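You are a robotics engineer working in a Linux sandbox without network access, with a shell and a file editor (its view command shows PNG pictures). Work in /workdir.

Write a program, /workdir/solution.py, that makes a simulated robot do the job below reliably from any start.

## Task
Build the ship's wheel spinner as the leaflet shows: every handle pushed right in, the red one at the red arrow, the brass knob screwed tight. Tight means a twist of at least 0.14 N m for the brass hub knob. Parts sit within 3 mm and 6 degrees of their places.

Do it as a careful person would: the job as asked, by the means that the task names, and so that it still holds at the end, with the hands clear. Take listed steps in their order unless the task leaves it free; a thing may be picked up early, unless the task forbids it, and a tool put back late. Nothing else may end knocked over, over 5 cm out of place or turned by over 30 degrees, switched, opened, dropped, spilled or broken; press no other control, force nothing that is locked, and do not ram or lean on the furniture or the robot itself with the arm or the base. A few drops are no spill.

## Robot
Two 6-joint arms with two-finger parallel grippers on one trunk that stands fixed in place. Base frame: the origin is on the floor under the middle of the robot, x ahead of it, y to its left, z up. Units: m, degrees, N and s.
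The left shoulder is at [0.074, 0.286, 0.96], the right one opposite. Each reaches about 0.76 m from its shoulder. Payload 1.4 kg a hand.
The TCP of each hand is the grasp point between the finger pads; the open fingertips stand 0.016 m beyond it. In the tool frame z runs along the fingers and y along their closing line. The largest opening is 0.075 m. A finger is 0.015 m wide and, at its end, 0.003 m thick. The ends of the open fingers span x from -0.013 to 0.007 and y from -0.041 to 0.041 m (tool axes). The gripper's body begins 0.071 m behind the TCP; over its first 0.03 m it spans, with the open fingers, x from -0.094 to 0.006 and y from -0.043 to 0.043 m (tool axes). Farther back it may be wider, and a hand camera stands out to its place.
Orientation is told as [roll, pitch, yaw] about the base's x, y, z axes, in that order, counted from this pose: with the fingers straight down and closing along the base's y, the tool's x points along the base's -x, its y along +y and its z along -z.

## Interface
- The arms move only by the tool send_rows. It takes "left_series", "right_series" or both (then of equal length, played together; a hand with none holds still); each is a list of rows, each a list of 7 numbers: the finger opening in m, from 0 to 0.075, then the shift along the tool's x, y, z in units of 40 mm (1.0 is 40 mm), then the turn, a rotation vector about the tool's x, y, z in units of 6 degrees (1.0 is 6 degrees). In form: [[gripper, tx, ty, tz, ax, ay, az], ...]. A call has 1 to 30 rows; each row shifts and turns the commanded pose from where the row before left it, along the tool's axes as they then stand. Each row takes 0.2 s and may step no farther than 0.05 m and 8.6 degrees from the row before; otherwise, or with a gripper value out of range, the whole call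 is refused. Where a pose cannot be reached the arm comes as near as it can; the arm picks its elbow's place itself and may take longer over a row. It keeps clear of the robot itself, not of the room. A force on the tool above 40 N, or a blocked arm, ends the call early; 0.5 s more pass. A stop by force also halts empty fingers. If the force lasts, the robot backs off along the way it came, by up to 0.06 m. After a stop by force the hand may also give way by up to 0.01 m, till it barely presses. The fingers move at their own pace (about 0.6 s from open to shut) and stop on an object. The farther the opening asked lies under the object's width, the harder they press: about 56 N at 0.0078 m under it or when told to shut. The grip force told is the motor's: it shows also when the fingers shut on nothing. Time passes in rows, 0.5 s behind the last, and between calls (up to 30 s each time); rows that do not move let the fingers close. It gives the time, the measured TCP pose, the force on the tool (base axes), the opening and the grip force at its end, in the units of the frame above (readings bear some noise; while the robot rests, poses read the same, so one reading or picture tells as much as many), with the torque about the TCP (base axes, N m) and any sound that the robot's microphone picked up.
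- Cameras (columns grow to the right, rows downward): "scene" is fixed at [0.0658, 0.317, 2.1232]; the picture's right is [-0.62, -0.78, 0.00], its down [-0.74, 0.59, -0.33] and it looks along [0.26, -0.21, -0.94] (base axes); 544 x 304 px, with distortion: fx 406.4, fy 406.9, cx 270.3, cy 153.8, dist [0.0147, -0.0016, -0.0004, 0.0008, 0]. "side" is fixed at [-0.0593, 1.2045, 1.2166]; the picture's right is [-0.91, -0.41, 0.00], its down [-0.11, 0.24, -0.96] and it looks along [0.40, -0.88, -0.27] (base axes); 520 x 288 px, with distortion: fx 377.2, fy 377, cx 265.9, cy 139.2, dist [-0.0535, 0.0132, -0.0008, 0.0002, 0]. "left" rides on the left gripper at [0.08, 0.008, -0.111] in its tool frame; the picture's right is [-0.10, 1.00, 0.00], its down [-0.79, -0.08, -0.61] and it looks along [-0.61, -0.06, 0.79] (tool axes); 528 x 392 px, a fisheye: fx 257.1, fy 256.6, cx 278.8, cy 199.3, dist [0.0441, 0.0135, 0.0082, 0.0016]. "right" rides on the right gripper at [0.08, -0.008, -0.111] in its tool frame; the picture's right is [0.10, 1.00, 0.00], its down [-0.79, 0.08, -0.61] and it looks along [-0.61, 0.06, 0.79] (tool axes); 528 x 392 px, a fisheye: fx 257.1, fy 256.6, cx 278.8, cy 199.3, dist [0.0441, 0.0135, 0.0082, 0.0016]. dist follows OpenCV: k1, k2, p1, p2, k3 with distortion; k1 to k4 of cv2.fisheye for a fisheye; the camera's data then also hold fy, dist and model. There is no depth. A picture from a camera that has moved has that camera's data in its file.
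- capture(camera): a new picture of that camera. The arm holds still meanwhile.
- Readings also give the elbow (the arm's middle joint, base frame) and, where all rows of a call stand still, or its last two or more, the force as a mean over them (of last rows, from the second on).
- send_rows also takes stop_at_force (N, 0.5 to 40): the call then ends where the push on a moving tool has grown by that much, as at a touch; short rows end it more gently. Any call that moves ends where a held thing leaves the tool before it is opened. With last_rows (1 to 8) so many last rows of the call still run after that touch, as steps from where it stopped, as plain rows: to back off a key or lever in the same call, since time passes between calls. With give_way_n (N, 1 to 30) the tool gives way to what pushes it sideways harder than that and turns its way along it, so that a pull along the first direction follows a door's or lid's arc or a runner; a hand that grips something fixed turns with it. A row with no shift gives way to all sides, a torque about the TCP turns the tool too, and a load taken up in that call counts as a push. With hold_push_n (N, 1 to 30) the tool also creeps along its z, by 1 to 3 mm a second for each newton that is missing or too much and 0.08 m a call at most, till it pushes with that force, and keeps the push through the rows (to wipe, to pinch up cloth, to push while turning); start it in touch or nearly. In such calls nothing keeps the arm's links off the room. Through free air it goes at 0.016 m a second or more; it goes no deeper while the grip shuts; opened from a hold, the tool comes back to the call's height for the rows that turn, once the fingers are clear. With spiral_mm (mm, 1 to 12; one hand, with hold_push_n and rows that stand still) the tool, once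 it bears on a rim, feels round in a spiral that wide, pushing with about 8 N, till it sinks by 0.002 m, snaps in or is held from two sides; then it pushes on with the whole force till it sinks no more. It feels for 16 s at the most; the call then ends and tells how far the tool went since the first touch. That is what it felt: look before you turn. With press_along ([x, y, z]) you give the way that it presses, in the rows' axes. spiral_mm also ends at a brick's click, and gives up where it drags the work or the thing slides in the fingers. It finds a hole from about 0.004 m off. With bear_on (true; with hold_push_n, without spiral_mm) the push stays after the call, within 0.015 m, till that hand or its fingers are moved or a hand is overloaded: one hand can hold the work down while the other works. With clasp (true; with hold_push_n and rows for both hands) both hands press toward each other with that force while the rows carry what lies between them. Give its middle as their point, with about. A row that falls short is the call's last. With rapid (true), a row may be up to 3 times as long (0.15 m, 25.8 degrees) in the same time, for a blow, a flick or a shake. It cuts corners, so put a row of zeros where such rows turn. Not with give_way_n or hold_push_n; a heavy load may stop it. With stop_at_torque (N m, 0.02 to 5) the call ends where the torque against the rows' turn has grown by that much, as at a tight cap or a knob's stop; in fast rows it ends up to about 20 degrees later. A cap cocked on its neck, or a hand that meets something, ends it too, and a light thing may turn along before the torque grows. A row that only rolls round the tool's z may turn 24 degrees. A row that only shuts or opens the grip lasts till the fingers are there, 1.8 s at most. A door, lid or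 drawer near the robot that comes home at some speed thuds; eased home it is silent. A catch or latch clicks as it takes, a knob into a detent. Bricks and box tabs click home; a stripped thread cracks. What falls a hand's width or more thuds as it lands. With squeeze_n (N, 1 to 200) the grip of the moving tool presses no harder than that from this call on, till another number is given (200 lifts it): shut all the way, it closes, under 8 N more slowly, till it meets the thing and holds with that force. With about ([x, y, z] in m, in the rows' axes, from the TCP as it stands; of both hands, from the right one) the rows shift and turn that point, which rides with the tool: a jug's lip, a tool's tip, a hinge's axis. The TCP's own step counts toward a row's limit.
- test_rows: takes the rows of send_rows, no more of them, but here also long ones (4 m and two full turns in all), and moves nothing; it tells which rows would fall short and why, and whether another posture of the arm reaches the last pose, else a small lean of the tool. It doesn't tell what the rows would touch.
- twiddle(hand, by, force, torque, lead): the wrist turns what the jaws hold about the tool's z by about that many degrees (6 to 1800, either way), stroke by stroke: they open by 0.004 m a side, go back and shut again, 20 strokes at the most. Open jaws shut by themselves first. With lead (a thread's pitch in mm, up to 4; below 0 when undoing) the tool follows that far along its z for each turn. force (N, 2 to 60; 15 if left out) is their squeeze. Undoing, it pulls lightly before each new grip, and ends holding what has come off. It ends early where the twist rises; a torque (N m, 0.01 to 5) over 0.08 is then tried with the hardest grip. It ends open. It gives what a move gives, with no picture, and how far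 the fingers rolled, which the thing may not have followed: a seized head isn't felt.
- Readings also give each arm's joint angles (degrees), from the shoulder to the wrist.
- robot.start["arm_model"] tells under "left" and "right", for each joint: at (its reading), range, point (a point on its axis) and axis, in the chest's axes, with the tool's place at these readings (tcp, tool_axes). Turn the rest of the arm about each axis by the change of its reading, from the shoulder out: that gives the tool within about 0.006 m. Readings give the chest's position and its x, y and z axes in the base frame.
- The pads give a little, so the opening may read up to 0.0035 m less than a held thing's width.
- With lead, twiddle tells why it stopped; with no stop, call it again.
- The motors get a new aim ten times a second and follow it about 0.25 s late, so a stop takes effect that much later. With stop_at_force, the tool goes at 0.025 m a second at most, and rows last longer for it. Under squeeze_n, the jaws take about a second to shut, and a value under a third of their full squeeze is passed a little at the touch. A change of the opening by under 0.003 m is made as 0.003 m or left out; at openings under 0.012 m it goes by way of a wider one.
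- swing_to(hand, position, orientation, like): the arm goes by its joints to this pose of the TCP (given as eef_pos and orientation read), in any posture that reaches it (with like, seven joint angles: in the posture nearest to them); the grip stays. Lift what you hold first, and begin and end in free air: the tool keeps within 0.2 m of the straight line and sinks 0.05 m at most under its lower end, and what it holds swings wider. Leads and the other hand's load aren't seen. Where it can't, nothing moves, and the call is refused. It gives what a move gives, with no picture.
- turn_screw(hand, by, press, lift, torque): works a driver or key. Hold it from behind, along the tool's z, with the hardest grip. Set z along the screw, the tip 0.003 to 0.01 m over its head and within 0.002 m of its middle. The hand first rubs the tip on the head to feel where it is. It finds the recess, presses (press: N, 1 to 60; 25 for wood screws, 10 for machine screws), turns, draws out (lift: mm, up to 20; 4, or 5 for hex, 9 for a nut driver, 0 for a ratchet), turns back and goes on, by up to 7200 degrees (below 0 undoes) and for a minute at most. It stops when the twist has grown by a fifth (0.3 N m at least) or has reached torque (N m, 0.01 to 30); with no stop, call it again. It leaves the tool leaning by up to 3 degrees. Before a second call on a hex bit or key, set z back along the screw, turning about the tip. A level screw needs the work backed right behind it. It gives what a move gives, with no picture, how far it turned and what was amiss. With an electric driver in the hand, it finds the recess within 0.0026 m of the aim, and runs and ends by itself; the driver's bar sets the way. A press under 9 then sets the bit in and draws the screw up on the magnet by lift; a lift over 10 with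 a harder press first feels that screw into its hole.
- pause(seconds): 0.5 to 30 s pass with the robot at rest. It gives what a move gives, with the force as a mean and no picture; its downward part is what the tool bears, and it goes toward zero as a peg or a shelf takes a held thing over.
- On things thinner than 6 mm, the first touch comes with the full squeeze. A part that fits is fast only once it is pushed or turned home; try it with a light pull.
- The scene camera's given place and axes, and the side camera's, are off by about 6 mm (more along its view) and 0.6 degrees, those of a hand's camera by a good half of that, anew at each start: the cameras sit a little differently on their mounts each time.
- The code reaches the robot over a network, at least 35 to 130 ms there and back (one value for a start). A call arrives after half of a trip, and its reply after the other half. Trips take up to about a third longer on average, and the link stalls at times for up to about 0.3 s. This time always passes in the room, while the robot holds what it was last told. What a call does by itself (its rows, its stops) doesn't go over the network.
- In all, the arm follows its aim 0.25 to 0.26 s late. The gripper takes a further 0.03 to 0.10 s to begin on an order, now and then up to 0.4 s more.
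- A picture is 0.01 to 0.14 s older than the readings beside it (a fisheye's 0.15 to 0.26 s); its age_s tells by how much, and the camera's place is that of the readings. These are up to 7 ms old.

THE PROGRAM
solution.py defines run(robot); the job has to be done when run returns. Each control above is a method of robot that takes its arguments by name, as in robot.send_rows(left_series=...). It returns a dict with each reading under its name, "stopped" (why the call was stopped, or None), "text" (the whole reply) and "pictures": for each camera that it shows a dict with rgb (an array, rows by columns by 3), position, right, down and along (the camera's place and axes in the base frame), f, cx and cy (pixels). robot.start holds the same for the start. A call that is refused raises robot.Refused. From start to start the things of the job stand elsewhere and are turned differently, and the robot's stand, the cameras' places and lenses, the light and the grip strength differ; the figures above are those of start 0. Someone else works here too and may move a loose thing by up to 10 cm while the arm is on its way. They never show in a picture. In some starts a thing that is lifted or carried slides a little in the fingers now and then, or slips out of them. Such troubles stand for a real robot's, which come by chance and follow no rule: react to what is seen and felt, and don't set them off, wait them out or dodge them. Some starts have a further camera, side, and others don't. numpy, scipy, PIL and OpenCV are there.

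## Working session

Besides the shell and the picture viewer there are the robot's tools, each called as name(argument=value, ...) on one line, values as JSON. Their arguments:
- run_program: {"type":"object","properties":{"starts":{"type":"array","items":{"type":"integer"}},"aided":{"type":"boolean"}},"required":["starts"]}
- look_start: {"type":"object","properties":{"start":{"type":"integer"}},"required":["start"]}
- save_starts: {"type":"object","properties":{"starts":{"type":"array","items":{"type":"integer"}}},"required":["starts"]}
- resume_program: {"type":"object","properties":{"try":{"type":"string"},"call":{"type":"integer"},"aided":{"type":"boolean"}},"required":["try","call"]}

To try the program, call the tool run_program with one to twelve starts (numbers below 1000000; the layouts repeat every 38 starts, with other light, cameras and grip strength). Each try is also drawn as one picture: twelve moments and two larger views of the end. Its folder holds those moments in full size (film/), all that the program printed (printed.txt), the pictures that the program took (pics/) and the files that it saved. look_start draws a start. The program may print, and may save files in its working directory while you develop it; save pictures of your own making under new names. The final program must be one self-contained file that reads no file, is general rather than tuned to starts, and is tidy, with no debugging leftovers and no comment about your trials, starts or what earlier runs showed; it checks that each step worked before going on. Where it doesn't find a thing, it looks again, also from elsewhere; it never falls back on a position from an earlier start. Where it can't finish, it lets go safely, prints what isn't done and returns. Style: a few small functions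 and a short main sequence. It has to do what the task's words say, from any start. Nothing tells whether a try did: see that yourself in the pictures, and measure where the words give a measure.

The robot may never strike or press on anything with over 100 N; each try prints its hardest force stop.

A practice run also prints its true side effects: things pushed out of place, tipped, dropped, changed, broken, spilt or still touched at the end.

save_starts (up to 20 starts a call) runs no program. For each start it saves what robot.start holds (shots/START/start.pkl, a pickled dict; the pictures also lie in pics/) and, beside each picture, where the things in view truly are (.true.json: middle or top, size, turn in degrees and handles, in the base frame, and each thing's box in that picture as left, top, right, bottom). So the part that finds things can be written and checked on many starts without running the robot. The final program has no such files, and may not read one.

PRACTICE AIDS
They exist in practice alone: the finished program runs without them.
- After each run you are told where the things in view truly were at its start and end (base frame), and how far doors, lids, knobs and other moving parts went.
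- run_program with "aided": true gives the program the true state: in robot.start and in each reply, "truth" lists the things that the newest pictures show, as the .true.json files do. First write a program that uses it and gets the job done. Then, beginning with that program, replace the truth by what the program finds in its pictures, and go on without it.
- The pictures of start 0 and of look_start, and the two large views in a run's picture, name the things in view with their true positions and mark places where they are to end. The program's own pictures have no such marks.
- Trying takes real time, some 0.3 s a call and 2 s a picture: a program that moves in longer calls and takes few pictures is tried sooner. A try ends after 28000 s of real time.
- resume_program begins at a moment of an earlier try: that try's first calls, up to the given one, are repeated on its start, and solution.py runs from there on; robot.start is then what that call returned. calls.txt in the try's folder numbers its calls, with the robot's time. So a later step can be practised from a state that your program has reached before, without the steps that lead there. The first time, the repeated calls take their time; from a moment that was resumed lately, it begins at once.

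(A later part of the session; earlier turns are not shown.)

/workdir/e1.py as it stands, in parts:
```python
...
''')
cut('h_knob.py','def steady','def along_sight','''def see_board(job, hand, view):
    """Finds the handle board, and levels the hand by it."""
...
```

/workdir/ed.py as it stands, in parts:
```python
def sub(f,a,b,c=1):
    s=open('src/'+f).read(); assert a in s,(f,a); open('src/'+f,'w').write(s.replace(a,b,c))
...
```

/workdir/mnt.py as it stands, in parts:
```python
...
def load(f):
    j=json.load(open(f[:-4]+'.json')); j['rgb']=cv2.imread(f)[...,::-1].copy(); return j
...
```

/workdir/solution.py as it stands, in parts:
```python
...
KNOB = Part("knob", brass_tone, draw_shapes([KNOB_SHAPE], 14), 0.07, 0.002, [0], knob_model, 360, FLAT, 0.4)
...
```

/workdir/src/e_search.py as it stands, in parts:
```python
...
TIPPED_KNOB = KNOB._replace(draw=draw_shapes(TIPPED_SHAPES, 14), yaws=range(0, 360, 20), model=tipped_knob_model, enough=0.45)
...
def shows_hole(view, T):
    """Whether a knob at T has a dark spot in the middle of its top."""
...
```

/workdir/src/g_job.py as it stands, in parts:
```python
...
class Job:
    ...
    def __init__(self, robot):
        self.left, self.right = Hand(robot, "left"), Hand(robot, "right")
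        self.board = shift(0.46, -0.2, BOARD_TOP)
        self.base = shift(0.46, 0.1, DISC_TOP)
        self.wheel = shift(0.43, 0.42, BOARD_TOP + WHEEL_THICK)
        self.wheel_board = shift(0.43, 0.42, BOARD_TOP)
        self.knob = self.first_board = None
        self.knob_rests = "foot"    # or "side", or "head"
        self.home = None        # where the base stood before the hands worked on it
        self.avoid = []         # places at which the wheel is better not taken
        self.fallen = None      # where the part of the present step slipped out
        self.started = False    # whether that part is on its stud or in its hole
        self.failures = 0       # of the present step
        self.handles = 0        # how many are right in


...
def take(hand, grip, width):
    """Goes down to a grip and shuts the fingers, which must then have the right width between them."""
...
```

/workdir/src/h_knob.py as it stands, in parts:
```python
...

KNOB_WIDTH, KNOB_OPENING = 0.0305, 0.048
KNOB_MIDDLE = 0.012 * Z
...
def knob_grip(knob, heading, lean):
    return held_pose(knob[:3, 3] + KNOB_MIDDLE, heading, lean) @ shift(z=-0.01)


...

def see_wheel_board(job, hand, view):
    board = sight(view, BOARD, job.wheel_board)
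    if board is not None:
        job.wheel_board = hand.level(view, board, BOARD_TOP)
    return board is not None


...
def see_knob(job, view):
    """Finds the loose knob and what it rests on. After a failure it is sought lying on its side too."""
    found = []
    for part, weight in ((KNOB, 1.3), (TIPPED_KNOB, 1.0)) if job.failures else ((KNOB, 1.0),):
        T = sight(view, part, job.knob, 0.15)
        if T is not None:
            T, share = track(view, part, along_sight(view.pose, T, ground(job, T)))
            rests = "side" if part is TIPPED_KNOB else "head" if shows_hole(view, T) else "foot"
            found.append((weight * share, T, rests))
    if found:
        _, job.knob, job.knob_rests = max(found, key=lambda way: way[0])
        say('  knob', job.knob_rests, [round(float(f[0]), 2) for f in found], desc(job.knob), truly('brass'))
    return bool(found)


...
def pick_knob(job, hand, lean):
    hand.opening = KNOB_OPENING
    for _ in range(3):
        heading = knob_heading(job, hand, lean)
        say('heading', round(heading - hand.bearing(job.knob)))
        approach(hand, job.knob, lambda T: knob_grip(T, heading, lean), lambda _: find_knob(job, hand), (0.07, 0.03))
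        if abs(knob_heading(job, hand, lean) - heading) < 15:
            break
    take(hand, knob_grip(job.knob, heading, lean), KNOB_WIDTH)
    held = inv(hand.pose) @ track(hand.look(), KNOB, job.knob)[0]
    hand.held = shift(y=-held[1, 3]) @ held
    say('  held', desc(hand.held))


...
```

run_program(starts=[4,5,7,9,21], aided=true)

```text
start 4: the program ran to its end; ended at 432 s after 256 calls; force stops 0; side effects: wheel knob is still touched; picture: runs/067_start4/film.png
truly, at the start (base frame, m): numbered spinner base middle [0.44, 0.158, 0.797], turned 17.0 degrees; ship wheel middle [0.422, 0.471, 0.78], turned 130.0 degrees; wheel handle middle [0.382, -0.102, 0.788], turned 172.0 degrees; wheel handle middle [0.382, -0.227, 0.788], turned 172.0 degrees; wheel handle middle [0.44, -0.102, 0.788], turned 172.0 degrees; red wheel handle middle [0.44, -0.227, 0.788], turned 172.0 degrees; wheel handle middle [0.498, -0.102, 0.788], turned 172.0 degrees; wheel handle middle [0.498, -0.227, 0.788], turned 172.0 degrees; brass hub knob middle [0.575, -0.12, 0.781], turned -45.0 degrees; handle board middle [0.462, -0.165, 0.773], turned -90.0 degrees
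truly, at the end (base frame, m): numbered spinner base middle [0.44, 0.158, 0.797], turned 17.0 degrees; ship wheel middle [0.44, 0.158, 0.811], turned 81.0 degrees; wheel handle middle [0.383, -0.102, 0.788], turned -180.0 degrees; wheel handle middle [0.383, -0.227, 0.788], turned -180.0 degrees; wheel handle middle [0.441, -0.102, 0.788], turned -180.0 degrees; red wheel handle middle [0.441, -0.227, 0.788], turned -180.0 degrees; wheel handle middle [0.499, -0.102, 0.788], turned -180.0 degrees; wheel handle middle [0.499, -0.227, 0.788], turned -180.0 degrees; brass hub knob middle [0.44, 0.158, 0.843], turned -68.0 degrees; spinner leaflet middle [0.72, 0.13, 0.893], turned -90.0 degrees; handle board middle [0.462, -0.165, 0.773], turned -90.0 degrees; wheel board middle [0.458, 0.453, 0.771], turned -90.0 degrees; side plate middle [0.43, -0.59, 0.77], turned -90.0 degrees; striped menu card middle [0.677, -0.304, 0.799], turned -121.0 degrees; wrapped lifebuoy biscuit middle [0.694, -0.437, 0.831], turned -119.0 degrees; wrapped lifebuoy biscuit middle [0.695, -0.436, 0.813], turned -122.0 degrees
Trying again, because a part slipped out of the fingers.
knob started; <bras 440 158 843 y-68 t0>
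calls 256 cpu 82 robot time 431.6

start 5: the program ran to its end; ended at 469 s after 279 calls; force stops 0; side effects: wheel knob is still touched; picture: runs/067_start5/film.png
truly, at the start (base frame, m): numbered spinner base middle [0.463, 0.124, 0.797], turned -85.0 degrees; ship wheel middle [0.453, 0.481, 0.78], turned 60.0 degrees; wheel handle middle [0.384, -0.105, 0.788], turned 173.0 degrees; wheel handle middle [0.386, -0.23, 0.788], turned 173.0 degrees; wheel handle middle [0.442, -0.104, 0.788], turned 173.0 degrees; red wheel handle middle [0.444, -0.229, 0.788], turned 173.0 degrees; wheel handle middle [0.5, -0.103, 0.788], turned 173.0 degrees; wheel handle middle [0.502, -0.228, 0.788], turned 173.0 degrees; brass hub knob middle [0.572, -0.132, 0.781], turned -174.0 degrees; handle board middle [0.465, -0.167, 0.773], turned -89.0 degrees
truly, at the end (base frame, m): numbered spinner base middle [0.463, 0.124, 0.797], turned -85.0 degrees; ship wheel middle [0.463, 0.124, 0.811], turned 37.0 degrees; wheel handle middle [0.384, -0.105, 0.788], turned -179.0 degrees; wheel handle middle [0.386, -0.23, 0.788], turned -179.0 degrees; wheel handle middle [0.442, -0.104, 0.788], turned -179.0 degrees; red wheel handle middle [0.444, -0.229, 0.788], turned -179.0 degrees; wheel handle middle [0.5, -0.103, 0.788], turned -179.0 degrees; wheel handle middle [0.502, -0.228, 0.788], turned -179.0 degrees; brass hub knob middle [0.463, 0.124, 0.843], turned -78.0 degrees; spinner leaflet middle [0.72, 0.13, 0.893], turned -90.0 degrees; handle board middle [0.465, -0.167, 0.773], turned -89.0 degrees; side plate middle [0.43, -0.59, 0.77], turned -90.0 degrees; wheel board middle [0.453, 0.481, 0.771], turned -90.0 degrees; striped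 menu card middle [0.677, -0.304, 0.799], turned -121.0 degrees; wrapped lifebuoy biscuit middle [0.694, -0.437, 0.831], turned -119.0 degrees; wrapped lifebuoy biscuit middle [0.695, -0.436, 0.813], turned -122.0 degrees
Trying again, because a part slipped out of the fingers.
knob started; <bras 463 124 843 y-78 t0>
calls 279 cpu 104 robot time 468.6

start 7: the program ran to its end; ended at 495 s after 298 calls; force stops 0; side effects: wheel knob is still touched; picture: runs/067_start7/film.png
truly, at the start (base frame, m): numbered spinner base middle [0.491, 0.169, 0.797], turned -87.0 degrees; ship wheel middle [0.443, 0.462, 0.78], turned 170.0 degrees; wheel handle middle [0.437, -0.123, 0.788], turned 172.0 degrees; wheel handle middle [0.436, -0.248, 0.788], turned 172.0 degrees; wheel handle middle [0.495, -0.123, 0.788], turned 172.0 degrees; red wheel handle middle [0.494, -0.248, 0.788], turned 172.0 degrees; wheel handle middle [0.553, -0.123, 0.788], turned 172.0 degrees; wheel handle middle [0.552, -0.248, 0.788], turned 172.0 degrees; brass hub knob middle [0.605, -0.157, 0.781], turned -90.0 degrees; side plate middle [0.48, -0.59, 0.77], turned -90.0 degrees; handle board middle [0.517, -0.187, 0.773], turned -90.0 degrees
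truly, at the end (base frame, m): numbered spinner base middle [0.491, 0.169, 0.797], turned -87.0 degrees; ship wheel middle [0.491, 0.169, 0.811], turned 106.0 degrees; wheel handle middle [0.437, -0.123, 0.788], turned 178.0 degrees; wheel handle middle [0.436, -0.248, 0.788], turned 178.0 degrees; wheel handle middle [0.495, -0.123, 0.788], turned 178.0 degrees; red wheel handle middle [0.494, -0.248, 0.788], turned 178.0 degrees; wheel handle middle [0.553, -0.123, 0.788], turned 178.0 degrees; wheel handle middle [0.552, -0.248, 0.788], turned 178.0 degrees; brass hub knob middle [0.491, 0.169, 0.843], turned 17.0 degrees; spinner leaflet middle [0.77, 0.13, 0.893], turned -90.0 degrees; handle board middle [0.517, -0.187, 0.773], turned -90.0 degrees; wheel board middle [0.496, 0.485, 0.771], turned -88.0 degrees; side plate middle [0.48, -0.59, 0.77], turned -90.0 degrees; striped menu card middle [0.744, 0.506, 0.802], turned -55.0 degrees; striped menu card middle [0.727, -0.304, 0.799], turned -121.0 degrees
Trying again, because a part slipped out of the fingers.
knob started; <bras 491 169 843 y17 t0>
calls 298 cpu 101 robot time 494.7

start 9: the program ran to its end; ended at 594 s after 350 calls; force stops 0; side effects: wheel knob is still touched; picture: runs/067_start9/film.png
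truly, at the start (base frame, m): numbered spinner base middle [0.456, 0.154, 0.797], turned 9.0 degrees; ship wheel middle [0.392, 0.525, 0.78], turned -95.0 degrees; wheel handle middle [0.376, -0.084, 0.788], turned 176.0 degrees; wheel handle middle [0.384, -0.208, 0.788], turned 176.0 degrees; wheel handle middle [0.434, -0.08, 0.788], turned 176.0 degrees; red wheel handle middle [0.442, -0.205, 0.788], turned 176.0 degrees; wheel handle middle [0.492, -0.076, 0.788], turned 176.0 degrees; wheel handle middle [0.5, -0.201, 0.788], turned 176.0 degrees; brass hub knob middle [0.546, -0.106, 0.781], turned -86.0 degrees; side plate middle [0.43, -0.59, 0.77], turned -90.0 degrees; handle board middle [0.46, -0.142, 0.773], turned -86.0 degrees; wheel board middle [0.447, 0.45, 0.771], turned -90.0 degrees; spinner leaflet middle [0.72, 0.13, 0.893], turned -90.0 degrees
truly, at the end (base frame, m): numbered spinner base middle [0.456, 0.154, 0.797], turned 9.0 degrees; ship wheel middle [0.456, 0.154, 0.811], turned -119.0 degrees; wheel handle middle [0.377, -0.084, 0.788], turned -176.0 degrees; wheel handle middle [0.385, -0.208, 0.788], turned -176.0 degrees; wheel handle middle [0.435, -0.08, 0.788], turned -176.0 degrees; red wheel handle middle [0.443, -0.205, 0.788], turned -176.0 degrees; wheel handle middle [0.493, -0.076, 0.788], turned -176.0 degrees; wheel handle middle [0.501, -0.201, 0.788], turned -176.0 degrees; brass hub knob middle [0.456, 0.154, 0.843], turned -143.0 degrees; spinner leaflet middle [0.72, 0.13, 0.893], turned -90.0 degrees; handle board middle [0.46, -0.142, 0.773], turned -86.0 degrees; wheel board middle [0.447, 0.45, 0.771], turned -90.0 degrees; side plate middle [0.43, -0.59, 0.77], turned -90.0 degrees; striped menu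 card middle [0.677, -0.304, 0.799], turned -121.0 degrees; wrapped lifebuoy biscuit middle [0.694, -0.437, 0.831], turned -119.0 degrees; wrapped lifebuoy biscuit middle [0.695, -0.436, 0.813], turned -122.0 degrees
Trying again, because a part slipped out of the fingers.
Trying again, because the right hand missed its grip.
Trying again, because the right hand missed its grip.
Trying again, because the right hand missed its grip.
Trying again, because the right hand missed its grip.
knob started; <bras 456 154 843 y-143 t0>
calls 350 cpu 114 robot time 593.8

start 21: the program ran to its end; ended at 432 s after 249 calls; force stops 0; side effects: wheel knob is still touched; picture: runs/067_start21/film.png
truly, at the start (base frame, m): numbered spinner base middle [0.413, 0.088, 0.797], turned -106.0 degrees; ship wheel middle [0.377, 0.425, 0.78], turned 178.0 degrees; wheel handle middle [0.315, -0.162, 0.788], turned 173.0 degrees; wheel handle middle [0.317, -0.287, 0.788], turned 173.0 degrees; wheel handle middle [0.373, -0.161, 0.788], turned 173.0 degrees; red wheel handle middle [0.375, -0.286, 0.788], turned 173.0 degrees; wheel handle middle [0.431, -0.16, 0.788], turned 173.0 degrees; wheel handle middle [0.433, -0.285, 0.788], turned 173.0 degrees; brass hub knob middle [0.476, -0.183, 0.781], turned 97.0 degrees; handle board middle [0.396, -0.224, 0.773], turned -89.0 degrees; striped menu card middle [0.627, -0.354, 0.799], turned -121.0 degrees; spinner leaflet middle [0.67, 0.08, 0.893], turned -90.0 degrees; wheel board middle [0.404, 0.413, 0.771], turned -86.0 degrees; wrapped lifebuoy biscuit middle [0.644, -0.487, 0.831], turned -119.0 degrees
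truly, at the end (base frame, m): numbered spinner base middle [0.413, 0.088, 0.797], turned -106.0 degrees; ship wheel middle [0.413, 0.087, 0.811], turned 129.0 degrees; wheel handle middle [0.316, -0.162, 0.788], turned -179.0 degrees; wheel handle middle [0.318, -0.287, 0.788], turned -179.0 degrees; wheel handle middle [0.374, -0.161, 0.788], turned -179.0 degrees; red wheel handle middle [0.376, -0.286, 0.788], turned -179.0 degrees; wheel handle middle [0.432, -0.16, 0.788], turned -179.0 degrees; wheel handle middle [0.434, -0.285, 0.788], turned -179.0 degrees; brass hub knob middle [0.413, 0.088, 0.843], turned 69.0 degrees; handle board middle [0.396, -0.224, 0.773], turned -89.0 degrees; spinner leaflet middle [0.67, 0.08, 0.893], turned -90.0 degrees; wheel board middle [0.404, 0.413, 0.771], turned -86.0 degrees; striped menu card middle [0.627, -0.354, 0.799], turned -121.0 degrees; side plate middle [0.38, -0.64, 0.77], turned -90.0 degrees; wrapped lifebuoy biscuit middle [0.644, -0.487, 0.831], turned -119.0 degrees; wrapped lifebuoy biscuit middle [0.645, -0.486, 0.813], turned -122.0 degrees
Trying again, because a part slipped out of the fingers.
knob started; <bras 413 88 843 y69 t0>
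calls 249 cpu 87 robot time 431.9
```

```bash
cd /workdir && cp solution_062.py solution.py && for d in runs/067_*; do echo $d; sed -n '/FAILED\|INJECTED/,$p' $d/log.txt | grep "INJECTED\|FAILED\|   knob [fsh]\| pass \| heading " | grep -v "knob height" | sed -e 's/\[[0-9. -]*\] tilt.*yaw//' -e 's/ \+/ /g' -e 's/<bras [0-9 -]* y[-0-9]* /</' -e 's/ knob / /' -e 's/\[[0-9., ]*\] [-0-9.]* //' | tr '\n' ';' | cut -c1-800; echo; done
```

```text
runs/067_start21
#134 INJECTED (1, 'board', 70, 0) <t90>;#134 FAILED fit_knob a part slipped out of the fingers;#139 side <t90>;#139 pass 10 3.7;#139 heading 70;#142 side <t90>;#145 side <t90>;#160 heading 60;#164 side <t90>;#167 side <t90>;#184 side <t90>;#187 side <t90>;#197 head <t180>;#200 head <t180>;#210 side <t90>;#213 side <t90>;#224 foot <t0>;#227 foot <t0>;#227 heading 40;#230 foot <t0>;#233 foot <t0>;

runs/067_start4
#170 INJECTED (3, 'board', 30, 1) <t90>;#170 FAILED fit_knob a part slipped out of the fingers;#175 side <t90>;#175 pass 15 -1.4;#175 heading 30;#178 foot <t90>;#181 side <t90>;#193 heading 40;#197 side <t90>;#200 side <t90>;#216 side <t90>;#219 side <t90>;#230 foot <t0>;#234 foot <t0>;#234 heading 40;#237 foot <t0>;#240 foot <t0>;

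runs/067_start5
#170 INJECTED (2, 'board', 0, 1) <t180>;#170 FAILED fit_knob a part slipped out of the fingers;#175 head <t180>;#175 pass 20 -0.1;#175 heading 40;#178 side <t180>;#181 side <t180>;#194 heading 70;#198 head <t180>;#201 side <t180>;#201 heading 50;#204 side <t180>;#208 head <t180>;#224 head <t180>;#227 head <t180>;#237 side <t90>;#240 side <t90>;#254 foot <t0>;#257 foot <t0>;#257 heading 40;#260 foot <t0>;#263 foot <t0>;

runs/067_start7
#166 INJECTED (3, 'gap', -30, 0) <t90>;#166 FAILED fit_knob a part slipped out of the fingers;#171 side <t90>;#171 pass 25 0.9;#171 heading 40;#175 side <t90>;#178 side <t90>;#190 heading 40;#194 side <t90>;#197 side <t90>;#197 heading 90;#201 side <t90>;#205 side <t90>;#224 side <t90>;#228 side <t90>;#240 head <t180>;#243 head <t180>;#253 side <t90>;#256 side <t90>;#268 foot <t0>;#271 foot <t0>;#271 heading 40;#274 foot <t0>;#277 foot <t0>;

runs/067_start9
#149 INJECTED (1, 'board', -50, 1) <t90>;#149 FAILED fit_knob a part slipped out of the fingers;#154 side <t90>;#154 pass 25 6.3;#154 heading -40;#158 side <t90>;#161 side <t90>;#165 FAILED fit_knob the right hand missed its grip;#170 side <t90>;#170 pass 20 6.3;#170 heading -30;#174 side <t90>;#177 foot <t90>;#177 heading 0;#181 side <t90>;#184 foot <t90>;#189 FAILED fit_knob the right hand missed its grip;#194 side <t90>;#194 pass 20 6.3;#194 heading -50;#198 side <t90>;#201 side <t90>;#205 FAILED fit_knob the right hand missed its grip;#210 side <t90>;#210 pass 20 6.3;#210 heading -50;#213 side <t90>;#216 side <t90>;#220 FAILED fit_knob the right hand missed its grip;#225 side <t90>;#225 pass 20 6.3;#225 heading -60;#228 side <t90>;#231 side <t90>;#243 heading 50;#247 foot <t90>;#251 si
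```

```bash
cd /workdir && sed -n '/INJECTED/,$p' runs/067_start9/log.txt | grep "FAILED\|   knob [fsh]\| take \| heading " | sed -e 's/tilt.*yaw//' -e 's/ \+/ /g' | sed -n '2,34p' | cut -c1-110; python3 - <<'EOF'
import pickle,re
L=pickle.load(open(f'/workdir/runs/067_start9/log.pkl','rb'))
for n,k,a,r in L['calls']:
    if n in (162,163,186,187,202,203,217,218,232,233,234) and k=='send_rows':
        h='right'; print(n,a['right_series'][0][0],r[h+'_eef_pos'],r[h+'_orientation'],r[h+'_gripper_width'],r[h+'_wrist_force'])
EOF
```

```text
#154 knob side [0.47, 0.74] [ 538.8 -112.7 769. ] 137.2 <bras 537 -111 785 y-133 t90>
#154 heading -40
#158 knob side [0.68, 0.8] [ 540.1 -115.2 769. ] 141.6 <bras 537 -111 785 y-133 t90>
#161 knob side [0.9] [ 540.8 -117.6 769. ] 142.5 <bras 537 -111 785 y-133 t90>
#163 take 0.033 0.0008
#165 FAILED fit_knob the right hand missed its grip
#170 knob side [0.59, 0.84] [ 538.5 -114.9 769. ] 140.9 <bras 535 -113 785 y-133 t90>
#170 heading -30
#174 knob side [0.65, 0.9] [ 539. -117.6 769. ] 142.0 <bras 535 -113 785 y-133 t90>
#177 knob foot [0.79, 0.77] [ 546.6 -119.4 769. ] 143.5 <bras 535 -113 785 y-133 t90>
#177 heading 0
#181 knob side [0.53, 0.7] [ 539.6 -117.5 769. ] 139.7 <bras 535 -113 785 y-133 t90>
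#184 knob foot [0.67, 0.58] [ 545.2 -113.5 769. ] 139.8 <bras 535 -113 785 y-133 t90>
#187 take 0.0239 0.0022
#189 FAILED fit_knob the right hand missed its grip
#194 knob side [0.5, 0.71] [ 526.5 -124.6 769. ] 127.9 <bras 523 -122 785 y-148 t90>
#194 heading -50
#198 knob side [0.59, 0.9] [ 525.1 -127. 769. ] 126.1 <bras 523 -122 785 y-148 t90>
#201 knob side [0.61, 0.86] [ 524.9 -127. 769. ] 126.8 <bras 523 -122 785 y-148 t90>
#203 take 0.0328 0.0006
#205 FAILED fit_knob the right hand missed its grip
#210 knob side [0.86] [ 525. -124.2 769. ] 129.6 <bras 522 -122 785 y-148 t90>
#210 heading -50
#213 knob side [0.57, 0.9] [ 525. -126.4 769. ] 125.7 <bras 522 -122 785 y-148 t90>
#216 knob side [0.62, 0.82] [ 525.3 -127.9 769. ] 127.3 <bras 522 -122 785 y-148 t90>
#218 take 0.0329 0.0013
#220 FAILED fit_knob the right hand missed its grip
#225 knob side [0.75] [ 520.7 -127.3 769. ] 125.6 <bras 518 -124 785 y-148 t90>
#225 heading -60
#228 knob side [0.54, 0.92] [ 519.7 -128.9 769. ] 125.7 <bras 518 -124 785 y-148 t90>
#231 knob side [0.51, 0.73] [ 519.7 -130.9 769. ] 124.6 <bras 518 -124 785 y-148 t90>
#233 take 0.0323 0.0021
#243 heading 50
162 0.048 [0.5373, -0.1157, 0.7868] [-3.5, -22.2, -17.4] 0.0475 [-0.2, 0.9, 1.7]
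163 0.0 [0.5375, -0.1158, 0.7866] [-3.5, -22.2, -17.2] 0.033 [1.6, 1.1, 3.2]
186 0.048 [0.5423, -0.1146, 0.7857] [-0.3, -16.0, 20.7] 0.0482 [-8.6, -4.1, 0.9]
187 0.0 [0.5425, -0.1143, 0.7851] [-0.6, -16.2, 20.4] 0.0239 [-2.3, -2.9, -0.2]
202 0.048 [0.5215, -0.1257, 0.7882] [-3.8, -17.5, -28.5] 0.0479 [1.4, 1.6, 0.2]
203 0.0 [0.5219, -0.125, 0.7876] [-3.8, -17.6, -28.5] 0.0328 [3.5, 2.2, 1.8]
217 0.048 [0.5229, -0.1259, 0.7892] [-3.6, -17.6, -28.5] 0.0477 [-1.5, 0.6, 3.3]
218 0.0 [0.5231, -0.1263, 0.7893] [-3.6, -17.6, -28.5] 0.0329 [2.8, 1.7, 2.1]
232 0.048 [0.5174, -0.1283, 0.7875] [-3.8, -18.2, -38.5] 0.0479 [-5.2, -1.8, 0.7]
233 0.0 [0.5173, -0.128, 0.7868] [-4.1, -18.1, -38.3] 0.0323 [-7.5, -3.8, 0.3]
```

```bash
cd /workdir && python3 - <<'EOF'
from ed import *
sub('h_knob.py', "    take(hand, knob_grip(job.knob, heading, lean), KNOB_WIDTH)\n", '    take(hand, knob_grip(job.knob, heading, lean), SKEWED_WIDTH if job.knob_rests == "side" else KNOB_WIDTH)\n')
sub('h_knob.py', "KNOB_WIDTH, KNOB_OPENING = 0.0305, 0.048", "KNOB_WIDTH, SKEWED_WIDTH, KNOB_OPENING = 0.0305, 0.0316, 0.048")
sub('h_knob.py', '''    found = []
    for part, weight in ((KNOB, 1.3), (TIPPED_KNOB, 1.0)) if job.failures else ((KNOB, 1.0),):
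''', '''    found = []
    for part in (KNOB, TIPPED_KNOB) if job.failures else (KNOB,):
''')
sub('h_knob.py', '''            rests = "side" if part is TIPPED_KNOB else "head" if shows_hole(view, T) else "foot"
            found.append((weight * share, T, rests))
''', '''            if part is TIPPED_KNOB:
                found.append((share / 1.3, T, "side"))
            else:
                found.append((share, T, "head" if shows_hole(view, T) else "foot"))
''')
sub('g_job.py', '''        self.knob_rests = "foot"    # or "side", or "head"
''', '''        self.knob_rests = None  # on its "foot", "side" or "head"
''')
sub('h_knob.py', "def see_wheel_board(job, hand, view):\n", 'def see_wheel_board(job, hand, view):\n    """Finds the board that the wheel lay on, and levels the hand by it."""\n')
EOF
./build.sh final && diff solution_062.py solution.py | grep '^>' | cut -c3- | awk 'length>128' ; grep -n "say(\|open(\|pickle\|truth" solution.py; python3 -m pyflakes solution.py 2>/dev/null; diff solution_062.py solution.py | grep -c '^[<>]'; cp solution.py solution_068.py
```

```text
1588 solution.py
110
```

run_program(starts=[296,264,305,306,307,308,309,310,311,312,313,314])

```text
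start 296: the program ran to its end; ended at 925 s after 598 calls; force stops 0; side effects: none; picture: runs/068_start296/film.png
truly, at the start (base frame, m): numbered spinner base middle [0.467, 0.125, 0.797], turned -102.0 degrees; ship wheel middle [0.405, 0.495, 0.78], turned 45.0 degrees; wheel handle middle [0.381, -0.125, 0.788], turned 173.0 degrees; wheel handle middle [0.383, -0.25, 0.788], turned 173.0 degrees; wheel handle middle [0.439, -0.124, 0.788], turned 173.0 degrees; red wheel handle middle [0.441, -0.249, 0.788], turned 173.0 degrees; wheel handle middle [0.497, -0.123, 0.788], turned 173.0 degrees; wheel handle middle [0.499, -0.248, 0.788], turned 173.0 degrees; brass hub knob middle [0.549, -0.155, 0.781], turned -89.0 degrees; handle board middle [0.462, -0.187, 0.773], turned -89.0 degrees; striped menu card middle [0.677, -0.304, 0.799], turned -121.0 degrees; side plate middle [0.43, -0.59, 0.77], turned -90.0 degrees
truly, at the end (base frame, m): numbered spinner base middle [0.472, 0.143, 0.797], turned -109.0 degrees; ship wheel middle [0.472, 0.143, 0.811], turned -70.0 degrees; wheel handle middle [0.537, 0.22, 0.81], turned -52.0 degrees; wheel handle middle [0.372, 0.161, 0.81], turned -88.0 degrees; wheel handle middle [0.572, 0.124, 0.81], turned -114.0 degrees; red wheel handle middle [0.506, 0.047, 0.81], turned -173.0 degrees; wheel handle middle [0.439, 0.238, 0.81], turned 5.0 degrees; wheel handle middle [0.406, 0.066, 0.81], turned 127.0 degrees; brass hub knob middle [0.472, 0.143, 0.836], turned 1.0 degrees; handle board middle [0.461, -0.187, 0.773], turned -89.0 degrees; wheel board middle [0.454, 0.467, 0.771], turned -87.0 degrees; side plate middle [0.43, -0.59, 0.77], turned -90.0 degrees; striped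 menu card middle [0.677, -0.304, 0.799], turned -121.0 degrees; wrapped lifebuoy biscuit middle [0.694, -0.437, 0.831], turned -119.0 degrees; wrapped lifebuoy biscuit middle [0.695, -0.436, 0.813], turned -122.0 degrees; wrapped sailboat biscuit middle [0.695, -0.437, 0.795], turned -123.0 degrees

start 264: the program ran to its end; ended at 1113 s after 687 calls; force stops 0; side effects: none; picture: runs/068_start264/film.png
truly, at the start (base frame, m): numbered spinner base middle [0.491, 0.129, 0.797], turned 86.0 degrees; ship wheel middle [0.499, 0.42, 0.78], turned 54.0 degrees; wheel handle middle [0.426, -0.109, 0.788], turned 172.0 degrees; wheel handle middle [0.425, -0.234, 0.788], turned 172.0 degrees; wheel handle middle [0.484, -0.109, 0.788], turned 172.0 degrees; red wheel handle middle [0.483, -0.234, 0.788], turned 172.0 degrees; wheel handle middle [0.542, -0.109, 0.788], turned 172.0 degrees; wheel handle middle [0.541, -0.234, 0.788], turned 172.0 degrees; brass hub knob middle [0.594, -0.142, 0.781], turned -90.0 degrees; side plate middle [0.48, -0.64, 0.77], turned -90.0 degrees; handle board middle [0.506, -0.172, 0.773], turned -90.0 degrees
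truly, at the end (base frame, m): numbered spinner base middle [0.496, 0.146, 0.797], turned 71.0 degrees; ship wheel middle [0.496, 0.146, 0.811], turned -74.0 degrees; wheel handle middle [0.566, 0.219, 0.81], turned 147.0 degrees; wheel handle middle [0.397, 0.169, 0.81], turned 66.0 degrees; wheel handle middle [0.594, 0.121, 0.81], turned 87.0 degrees; red wheel handle middle [0.524, 0.049, 0.81], turned -176.0 degrees; wheel handle middle [0.467, 0.243, 0.81], turned 4.0 degrees; wheel handle middle [0.426, 0.073, 0.81], turned 123.0 degrees; brass hub knob middle [0.496, 0.146, 0.836], turned 28.0 degrees; wheel board middle [0.499, 0.42, 0.771], turned -96.0 degrees; handle board middle [0.506, -0.172, 0.773], turned -90.0 degrees; side plate middle [0.48, -0.64, 0.77], turned -90.0 degrees; striped menu card middle [0.727, -0.354, 0.799], turned -121.0 degrees

start 305: the program ran to its end; ended at 929 s after 593 calls; force stops 0; side effects: none; picture: runs/068_start305/film.png
truly, at the start (base frame, m): numbered spinner base middle [0.43, 0.209, 0.797], turned -91.0 degrees; ship wheel middle [0.389, 0.553, 0.78], turned 153.0 degrees; wheel handle middle [0.382, -0.052, 0.788], turned 172.0 degrees; wheel handle middle [0.382, -0.177, 0.788], turned 172.0 degrees; wheel handle middle [0.44, -0.052, 0.788], turned 172.0 degrees; red wheel handle middle [0.44, -0.177, 0.788], turned 172.0 degrees; wheel handle middle [0.498, -0.052, 0.788], turned 172.0 degrees; wheel handle middle [0.498, -0.177, 0.788], turned 172.0 degrees; brass hub knob middle [0.576, -0.082, 0.781], turned -64.0 degrees; handle board middle [0.462, -0.115, 0.773], turned -90.0 degrees; striped menu card middle [0.677, -0.254, 0.799], turned -121.0 degrees
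truly, at the end (base frame, m): numbered spinner base middle [0.435, 0.218, 0.797], turned -93.0 degrees; ship wheel middle [0.435, 0.218, 0.811], turned -67.0 degrees; wheel handle middle [0.496, 0.298, 0.81], turned -48.0 degrees; wheel handle middle [0.334, 0.232, 0.81], turned -87.0 degrees; wheel handle middle [0.535, 0.205, 0.81], turned -109.0 degrees; red wheel handle middle [0.474, 0.124, 0.81], turned -169.0 degrees; wheel handle middle [0.396, 0.311, 0.81], turned 11.0 degrees; wheel handle middle [0.373, 0.138, 0.81], turned -24.0 degrees; brass hub knob middle [0.435, 0.218, 0.836], turned 36.0 degrees; handle board middle [0.461, -0.115, 0.773], turned -90.0 degrees; side plate middle [0.43, -0.54, 0.77], turned -90.0 degrees; wheel board middle [0.445, 0.538, 0.771], turned -88.0 degrees; striped menu card middle [0.677, -0.254, 0.799], turned -121.0 degrees; wrapped lifebuoy biscuit middle [0.694, -0.387, 0.831], turned -119.0 degrees; wrapped lifebuoy biscuit middle [0.695, -0.386, 0.813], turned -122.0 degrees; wrapped sailboat biscuit middle [0.695, -0.387, 0.795], turned -123.0 degrees

start 306: the program ran to its end; ended at 1037 s after 689 calls; force stops 0; side effects: none; picture: runs/068_start306/film.png
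truly, at the start (base frame, m): numbered spinner base middle [0.474, 0.085, 0.797], turned -113.0 degrees; ship wheel middle [0.468, 0.477, 0.78], turned -25.0 degrees; wheel handle middle [0.433, -0.186, 0.788], turned 171.0 degrees; wheel handle middle [0.431, -0.311, 0.788], turned 171.0 degrees; wheel handle middle [0.491, -0.187, 0.788], turned 171.0 degrees; red wheel handle middle [0.489, -0.312, 0.788], turned 171.0 degrees; wheel handle middle [0.549, -0.188, 0.788], turned 171.0 degrees; wheel handle middle [0.547, -0.313, 0.788], turned 171.0 degrees; brass hub knob middle [0.6, -0.222, 0.781], turned -91.0 degrees; side plate middle [0.48, -0.64, 0.77], turned -90.0 degrees; handle board middle [0.512, -0.251, 0.773], turned -91.0 degrees
truly, at the end (base frame, m): numbered spinner base middle [0.486, 0.097, 0.797], turned -125.0 degrees; ship wheel middle [0.486, 0.097, 0.811], turned -82.0 degrees; wheel handle middle [0.566, 0.16, 0.81], turned -63.0 degrees; wheel handle middle [0.392, 0.136, 0.81], turned 54.0 degrees; wheel handle middle [0.581, 0.06, 0.81], turned -124.0 degrees; red wheel handle middle [0.501, -0.004, 0.81], turned 175.0 degrees; wheel handle middle [0.471, 0.197, 0.81], turned -2.0 degrees; wheel handle middle [0.407, 0.034, 0.81], turned 118.0 degrees; brass hub knob middle [0.486, 0.097, 0.836], turned -10.0 degrees; handle board middle [0.512, -0.251, 0.773], turned -91.0 degrees; wheel board middle [0.495, 0.427, 0.771], turned -91.0 degrees; side plate middle [0.48, -0.64, 0.77], turned -90.0 degrees; striped menu card middle [0.727, -0.354, 0.799], turned -121.0 degrees
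Trying again, because a handle is not right in.
Trying again, because the right hand missed its grip.

start 307: the program ran to its end; ended at 1045 s after 658 calls; force stops 0; side effects: none; picture: runs/068_start307/film.png
truly, at the start (base frame, m): numbered spinner base middle [0.371, 0.093, 0.797], turned 130.0 degrees; ship wheel middle [0.37, 0.449, 0.78], turned 156.0 degrees; wheel handle middle [0.332, -0.152, 0.788], turned 172.0 degrees; wheel handle middle [0.332, -0.277, 0.788], turned 172.0 degrees; wheel handle middle [0.39, -0.152, 0.788], turned 172.0 degrees; red wheel handle middle [0.39, -0.277, 0.788], turned 172.0 degrees; wheel handle middle [0.448, -0.152, 0.788], turned 172.0 degrees; wheel handle middle [0.448, -0.277, 0.788], turned 172.0 degrees; brass hub knob middle [0.515, -0.19, 0.781], turned 177.0 degrees; handle board middle [0.412, -0.215, 0.773], turned -90.0 degrees; striped menu card middle [0.627, -0.354, 0.799], turned -121.0 degrees; spinner leaflet middle [0.67, 0.08, 0.893], turned -90.0 degrees; wheel board middle [0.412, 0.415, 0.771], turned -90.0 degrees; wrapped whale biscuit middle [0.704, -0.385, 0.831], turned -119.0 degrees; wrapped lifebuoy biscuit middle [0.644, -0.487, 0.831], turned -119.0 degrees; wrapped whale biscuit middle [0.704, -0.385, 0.813], turned -119.0 degrees
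truly, at the end (base frame, m): numbered spinner base middle [0.375, 0.105, 0.797], turned 125.0 degrees; ship wheel middle [0.375, 0.105, 0.811], turned -69.0 degrees; wheel handle middle [0.437, 0.184, 0.81], turned -50.0 degrees; wheel handle middle [0.275, 0.119, 0.81], turned 71.0 degrees; wheel handle middle [0.475, 0.091, 0.81], turned -109.0 degrees; red wheel handle middle [0.412, 0.011, 0.81], turned -170.0 degrees; wheel handle middle [0.337, 0.199, 0.81], turned 11.0 degrees; wheel handle middle [0.312, 0.026, 0.81], turned 129.0 degrees; brass hub knob middle [0.375, 0.105, 0.836], turned 115.0 degrees; handle board middle [0.412, -0.215, 0.773], turned -90.0 degrees; wheel board middle [0.412, 0.415, 0.771], turned -90.0 degrees; striped menu card middle [0.627, -0.354, 0.799], turned -121.0 degrees; striped menu card middle [0.644, 0.456, 0.802], turned -55.0 degrees; side plate middle [0.38, -0.64, 0.77], turned -90.0 degrees; wrapped lifebuoy biscuit middle [0.644, -0.487, 0.831], turned -119.0 degrees; wrapped lifebuoy biscuit middle [0.645, -0.486, 0.813], turned -122.0 degrees
Trying again, because a part slipped out of the fingers.

start 308: the program ran to its end; ended at 984 s after 639 calls; force stops 0; side effects: none; picture: runs/068_start308/film.png
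truly, at the start (base frame, m): numbered spinner base middle [0.44, 0.158, 0.797], turned 17.0 degrees; ship wheel middle [0.422, 0.471, 0.78], turned 130.0 degrees; wheel handle middle [0.382, -0.102, 0.788], turned 172.0 degrees; wheel handle middle [0.382, -0.227, 0.788], turned 172.0 degrees; wheel handle middle [0.44, -0.102, 0.788], turned 172.0 degrees; red wheel handle middle [0.44, -0.227, 0.788], turned 172.0 degrees; wheel handle middle [0.498, -0.102, 0.788], turned 172.0 degrees; wheel handle middle [0.498, -0.227, 0.788], turned 172.0 degrees; brass hub knob middle [0.575, -0.12, 0.781], turned -45.0 degrees; handle board middle [0.462, -0.165, 0.773], turned -90.0 degrees
truly, at the end (base frame, m): numbered spinner base middle [0.444, 0.173, 0.797], turned 12.0 degrees; ship wheel middle [0.444, 0.173, 0.811], turned -68.0 degrees; wheel handle middle [0.506, 0.254, 0.81], turned -48.0 degrees; wheel handle middle [0.344, 0.186, 0.81], turned 70.0 degrees; wheel handle middle [0.545, 0.16, 0.81], turned -108.0 degrees; red wheel handle middle [0.483, 0.079, 0.81], turned -170.0 degrees; wheel handle middle [0.406, 0.267, 0.81], turned 10.0 degrees; wheel handle middle [0.383, 0.093, 0.81], turned 130.0 degrees; brass hub knob middle [0.444, 0.173, 0.836], turned 47.0 degrees; handle board middle [0.462, -0.165, 0.773], turned -90.0 degrees; wheel board middle [0.458, 0.453, 0.771], turned -90.0 degrees; side plate middle [0.43, -0.59, 0.77], turned -90.0 degrees; striped menu card middle [0.677, -0.304, 0.799], turned -121.0 degrees; wrapped lifebuoy biscuit middle [0.694, -0.437, 0.831], turned -119.0 degrees; wrapped lifebuoy biscuit middle [0.695, -0.436, 0.813], turned -122.0 degrees; wrapped sailboat biscuit middle [0.695, -0.437, 0.795],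 turned -123.0 degrees

start 309: the program ran to its end; ended at 998 s after 664 calls; force stops 0; side effects: none; picture: runs/068_start309/film.png
truly, at the start (base frame, m): numbered spinner base middle [0.463, 0.124, 0.797], turned -85.0 degrees; ship wheel middle [0.453, 0.481, 0.78], turned 60.0 degrees; wheel handle middle [0.384, -0.105, 0.788], turned 173.0 degrees; wheel handle middle [0.386, -0.23, 0.788], turned 173.0 degrees; wheel handle middle [0.442, -0.104, 0.788], turned 173.0 degrees; red wheel handle middle [0.444, -0.229, 0.788], turned 173.0 degrees; wheel handle middle [0.5, -0.103, 0.788], turned 173.0 degrees; wheel handle middle [0.502, -0.228, 0.788], turned 173.0 degrees; brass hub knob middle [0.572, -0.132, 0.781], turned -174.0 degrees; handle board middle [0.465, -0.167, 0.773], turned -89.0 degrees
truly, at the end (base frame, m): numbered spinner base middle [0.467, 0.14, 0.797], turned -100.0 degrees; ship wheel middle [0.467, 0.14, 0.811], turned -72.0 degrees; wheel handle middle [0.535, 0.215, 0.81], turned 149.0 degrees; wheel handle middle [0.369, 0.162, 0.81], turned -79.0 degrees; wheel handle middle [0.566, 0.12, 0.81], turned -113.0 degrees; red wheel handle middle [0.499, 0.043, 0.81], turned -175.0 degrees; wheel handle middle [0.435, 0.236, 0.81], turned 8.0 degrees; wheel handle middle [0.4, 0.065, 0.81], turned 126.0 degrees; brass hub knob middle [0.467, 0.14, 0.836], turned -92.0 degrees; handle board middle [0.464, -0.167, 0.773], turned -89.0 degrees; wheel board middle [0.453, 0.481, 0.771], turned -90.0 degrees; side plate middle [0.43, -0.59, 0.77], turned -90.0 degrees; striped menu card middle [0.677, -0.304, 0.799], turned -121.0 degrees; wrapped lifebuoy biscuit middle [0.694, -0.437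, 0.831], turned -119.0 degrees; wrapped lifebuoy biscuit middle [0.695, -0.436, 0.813], turned -122.0 degrees; wrapped sailboat biscuit middle [0.695, -0.437, 0.795], turned -123.0 degrees
Trying again, because a part slipped out of the fingers.

start 310: the program ran to its end; ended at 1356 s after 815 calls; force stops 0; side effects: none; picture: runs/068_start310/film.png
truly, at the start (base frame, m): numbered spinner base middle [0.546, 0.034, 0.797], turned -179.0 degrees; ship wheel middle [0.49, 0.29, 0.78], turned -3.0 degrees; wheel handle middle [0.417, -0.186, 0.788], turned 177.0 degrees; wheel handle middle [0.427, -0.311, 0.788], turned 177.0 degrees; wheel handle middle [0.474, -0.182, 0.788], turned 177.0 degrees; red wheel handle middle [0.485, -0.306, 0.788], turned 177.0 degrees; wheel handle middle [0.532, -0.177, 0.788], turned 177.0 degrees; wheel handle middle [0.543, -0.301, 0.788], turned 177.0 degrees; brass hub knob middle [0.587, -0.191, 0.781], turned 95.0 degrees; handle board middle [0.502, -0.243, 0.773], turned -85.0 degrees
truly, at the end (base frame, m): numbered spinner base middle [0.552, 0.052, 0.797], turned 173.0 degrees; ship wheel middle [0.551, 0.052, 0.811], turned -84.0 degrees; wheel handle middle [0.635, 0.111, 0.81], turned -69.0 degrees; wheel handle middle [0.459, 0.095, 0.81], turned -104.0 degrees; wheel handle middle [0.643, 0.01, 0.81], turned -128.0 degrees; red wheel handle middle [0.56, -0.049, 0.81], turned 170.0 degrees; wheel handle middle [0.543, 0.154, 0.81], turned -10.0 degrees; wheel handle middle [0.47, -0.007, 0.81], turned 113.0 degrees; brass hub knob middle [0.552, 0.052, 0.836], turned 154.0 degrees; handle board middle [0.502, -0.243, 0.773], turned -85.0 degrees; wheel board middle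 [0.5, 0.382, 0.771], turned -89.0 degrees; striped menu card middle [0.727, -0.404, 0.799], turned -121.0 degrees
Trying again, because a handle is not right in.
Trying again, because a handle is not right in.
Trying again, because a handle is not right in.

start 311: the program ran to its end; ended at 1072 s after 658 calls; force stops 0; side effects: none; picture: runs/068_start311/film.png
truly, at the start (base frame, m): numbered spinner base middle [0.491, 0.169, 0.797], turned -87.0 degrees; ship wheel middle [0.443, 0.462, 0.78], turned 170.0 degrees; wheel handle middle [0.437, -0.123, 0.788], turned 172.0 degrees; wheel handle middle [0.436, -0.248, 0.788], turned 172.0 degrees; wheel handle middle [0.495, -0.123, 0.788], turned 172.0 degrees; red wheel handle middle [0.494, -0.248, 0.788], turned 172.0 degrees; wheel handle middle [0.553, -0.123, 0.788], turned 172.0 degrees; wheel handle middle [0.552, -0.248, 0.788], turned 172.0 degrees; brass hub knob middle [0.605, -0.157, 0.781], turned -90.0 degrees; side plate middle [0.48, -0.59, 0.77], turned -90.0 degrees; handle board middle [0.517, -0.187, 0.773], turned -90.0 degrees
truly, at the end (base frame, m): numbered spinner base middle [0.492, 0.21, 0.797], turned -117.0 degrees; ship wheel middle [0.492, 0.21, 0.811], turned -67.0 degrees; wheel handle middle [0.553, 0.291, 0.81], turned -51.0 degrees; wheel handle middle [0.391, 0.221, 0.81], turned 73.0 degrees; wheel handle middle [0.592, 0.197, 0.81], turned -111.0 degrees; red wheel handle middle [0.531, 0.117, 0.81], turned -171.0 degrees; wheel handle middle [0.451, 0.302, 0.81], turned 13.0 degrees; wheel handle middle [0.431, 0.129, 0.81], turned 131.0 degrees; brass hub knob middle [0.492, 0.21, 0.836], turned -23.0 degrees; handle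 board middle [0.515, -0.187, 0.773], turned -90.0 degrees; wheel board middle [0.496, 0.485, 0.771], turned -88.0 degrees; side plate middle [0.48, -0.59, 0.77], turned -90.0 degrees; striped menu card middle [0.727, -0.304, 0.799], turned -121.0 degrees

start 312: the program ran to its end; ended at 992 s after 655 calls; force stops 0; side effects: none; picture: runs/068_start312/film.png
truly, at the start (base frame, m): numbered spinner base middle [0.415, 0.215, 0.797], turned 93.0 degrees; ship wheel middle [0.453, 0.556, 0.78], turned 61.0 degrees; wheel handle middle [0.357, -0.031, 0.788], turned 173.0 degrees; wheel handle middle [0.359, -0.156, 0.788], turned 173.0 degrees; wheel handle middle [0.415, -0.03, 0.788], turned 173.0 degrees; red wheel handle middle [0.417, -0.155, 0.788], turned 173.0 degrees; wheel handle middle [0.473, -0.029, 0.788], turned 173.0 degrees; wheel handle middle [0.475, -0.154, 0.788], turned 173.0 degrees; brass hub knob middle [0.525, -0.061, 0.781], turned -89.0 degrees; handle board middle [0.438, -0.093, 0.773], turned -89.0 degrees; spinner leaflet middle [0.72, 0.23, 0.893], turned -90.0 degrees; striped menu card middle [0.677, -0.204, 0.799], turned -121.0 degrees; wheel board middle [0.453, 0.556, 0.771], turned -89.0 degrees
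truly, at the end (base frame, m): numbered spinner base middle [0.424, 0.226, 0.797], turned 81.0 degrees; ship wheel middle [0.423, 0.226, 0.811], turned -66.0 degrees; wheel handle middle [0.483, 0.309, 0.81], turned -48.0 degrees; wheel handle middle [0.323, 0.236, 0.81], turned -83.0 degrees; wheel handle middle [0.525, 0.216, 0.81], turned -108.0 degrees; red wheel handle middle [0.466, 0.134, 0.81], turned -167.0 degrees; wheel handle middle [0.381, 0.318, 0.81], turned 14.0 degrees; wheel handle middle [0.365, 0.143, 0.81], turned 103.0 degrees; brass hub knob middle [0.424, 0.226, 0.836], turned 3.0 degrees; side plate middle [0.43, -0.49, 0.77], turned -90.0 degrees; handle board middle [0.436, -0.093, 0.773], turned -89.0 degrees; wheel board middle [0.453, 0.556, 0.771], turned -89.0 degrees; wrapped lifebuoy biscuit middle [0.694, -0.337, 0.831], turned -119.0 degrees; striped menu card middle [0.677, -0.204, 0.799], turned -121.0 degrees; wrapped lifebuoy biscuit middle [0.695, -0.336, 0.813], turned -122.0 degrees; wrapped sailboat biscuit middle [0.695, -0.337, 0.795], turned -123.0 degrees

start 313: the program ran to its end; ended at 1007 s after 637 calls; force stops 0; side effects: none; picture: runs/068_start313/film.png
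truly, at the start (base frame, m): numbered spinner base middle [0.456, 0.154, 0.797], turned 9.0 degrees; ship wheel middle [0.392, 0.525, 0.78], turned -95.0 degrees; wheel handle middle [0.376, -0.084, 0.788], turned 176.0 degrees; wheel handle middle [0.384, -0.208, 0.788], turned 176.0 degrees; wheel handle middle [0.434, -0.08, 0.788], turned 176.0 degrees; red wheel handle middle [0.442, -0.205, 0.788], turned 176.0 degrees; wheel handle middle [0.492, -0.076, 0.788], turned 176.0 degrees; wheel handle middle [0.5, -0.201, 0.788], turned 176.0 degrees; brass hub knob middle [0.546, -0.106, 0.781], turned -86.0 degrees; side plate middle [0.43, -0.59, 0.77], turned -90.0 degrees; handle board middle [0.46, -0.142, 0.773], turned -86.0 degrees; wheel board middle [0.447, 0.45, 0.771], turned -90.0 degrees; spinner leaflet middle [0.72, 0.13, 0.893], turned -90.0 degrees
truly, at the end (base frame, m): numbered spinner base middle [0.463, 0.17, 0.797], turned 0.0 degrees; ship wheel middle [0.462, 0.17, 0.811], turned -68.0 degrees; wheel handle middle [0.525, 0.25, 0.81], turned -49.0 degrees; wheel handle middle [0.362, 0.185, 0.81], turned 69.0 degrees; wheel handle middle [0.562, 0.156, 0.81], turned -109.0 degrees; red wheel handle middle [0.5, 0.076, 0.81], turned -170.0 degrees; wheel handle middle [0.425, 0.264, 0.81], turned 10.0 degrees; wheel handle middle [0.399, 0.091, 0.81], turned 129.0 degrees; brass hub knob middle [0.463, 0.17, 0.836], turned -7.0 degrees; wheel board middle [0.447, 0.45, 0.771], turned -90.0 degrees; handle board middle [0.459, -0.142, 0.773], turned -86.0 degrees; side plate middle [0.43, -0.59, 0.77], turned -90.0 degrees; striped menu card middle [0.677, -0.304, 0.799], turned -121.0 degrees; wrapped lifebuoy biscuit middle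 [0.694, -0.437, 0.831], turned -119.0 degrees; wrapped lifebuoy biscuit middle [0.695, -0.436, 0.813], turned -122.0 degrees; wrapped sailboat biscuit middle [0.695, -0.437, 0.795], turned -123.0 degrees

start 314: the program ran to its end; ended at 911 s after 584 calls; force stops 0; side effects: none; picture: runs/068_start314/film.png
truly, at the start (base frame, m): numbered spinner base middle [0.538, 0.197, 0.797], turned -92.0 degrees; ship wheel middle [0.494, 0.567, 0.78], turned 3.0 degrees; wheel handle middle [0.422, -0.048, 0.788], turned 170.0 degrees; wheel handle middle [0.417, -0.173, 0.788], turned 170.0 degrees; wheel handle middle [0.479, -0.05, 0.788], turned 170.0 degrees; red wheel handle middle [0.475, -0.175, 0.788], turned 170.0 degrees; wheel handle middle [0.537, -0.052, 0.788], turned 170.0 degrees; wheel handle middle [0.533, -0.177, 0.788], turned 170.0 degrees; brass hub knob middle [0.588, -0.087, 0.781], turned -92.0 degrees; side plate middle [0.48, -0.54, 0.77], turned -90.0 degrees; handle board middle [0.499, -0.114, 0.773], turned -92.0 degrees
truly, at the end (base frame, m): numbered spinner base middle [0.541, 0.209, 0.797], turned -103.0 degrees; ship wheel middle [0.541, 0.208, 0.811], turned -72.0 degrees; wheel handle middle [0.608, 0.284, 0.81], turned -52.0 degrees; wheel handle middle [0.442, 0.23, 0.81], turned -81.0 degrees; wheel handle middle [0.64, 0.188, 0.81], turned 91.0 degrees; red wheel handle middle [0.573, 0.113, 0.81], turned -173.0 degrees; wheel handle middle [0.51, 0.305, 0.81], turned -152.0 degrees; wheel handle middle [0.473, 0.134, 0.81], turned -31.0 degrees; brass hub knob middle [0.541, 0.209, 0.836], turned -12.0 degrees; handle board middle [0.5, -0.114, 0.773], turned -92.0 degrees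; wheel board middle [0.499, 0.512, 0.771], turned -93.0 degrees; side plate middle [0.48, -0.54, 0.77], turned -90.0 degrees; striped menu card middle [0.727, -0.254, 0.799], turned -121.0 degrees
```

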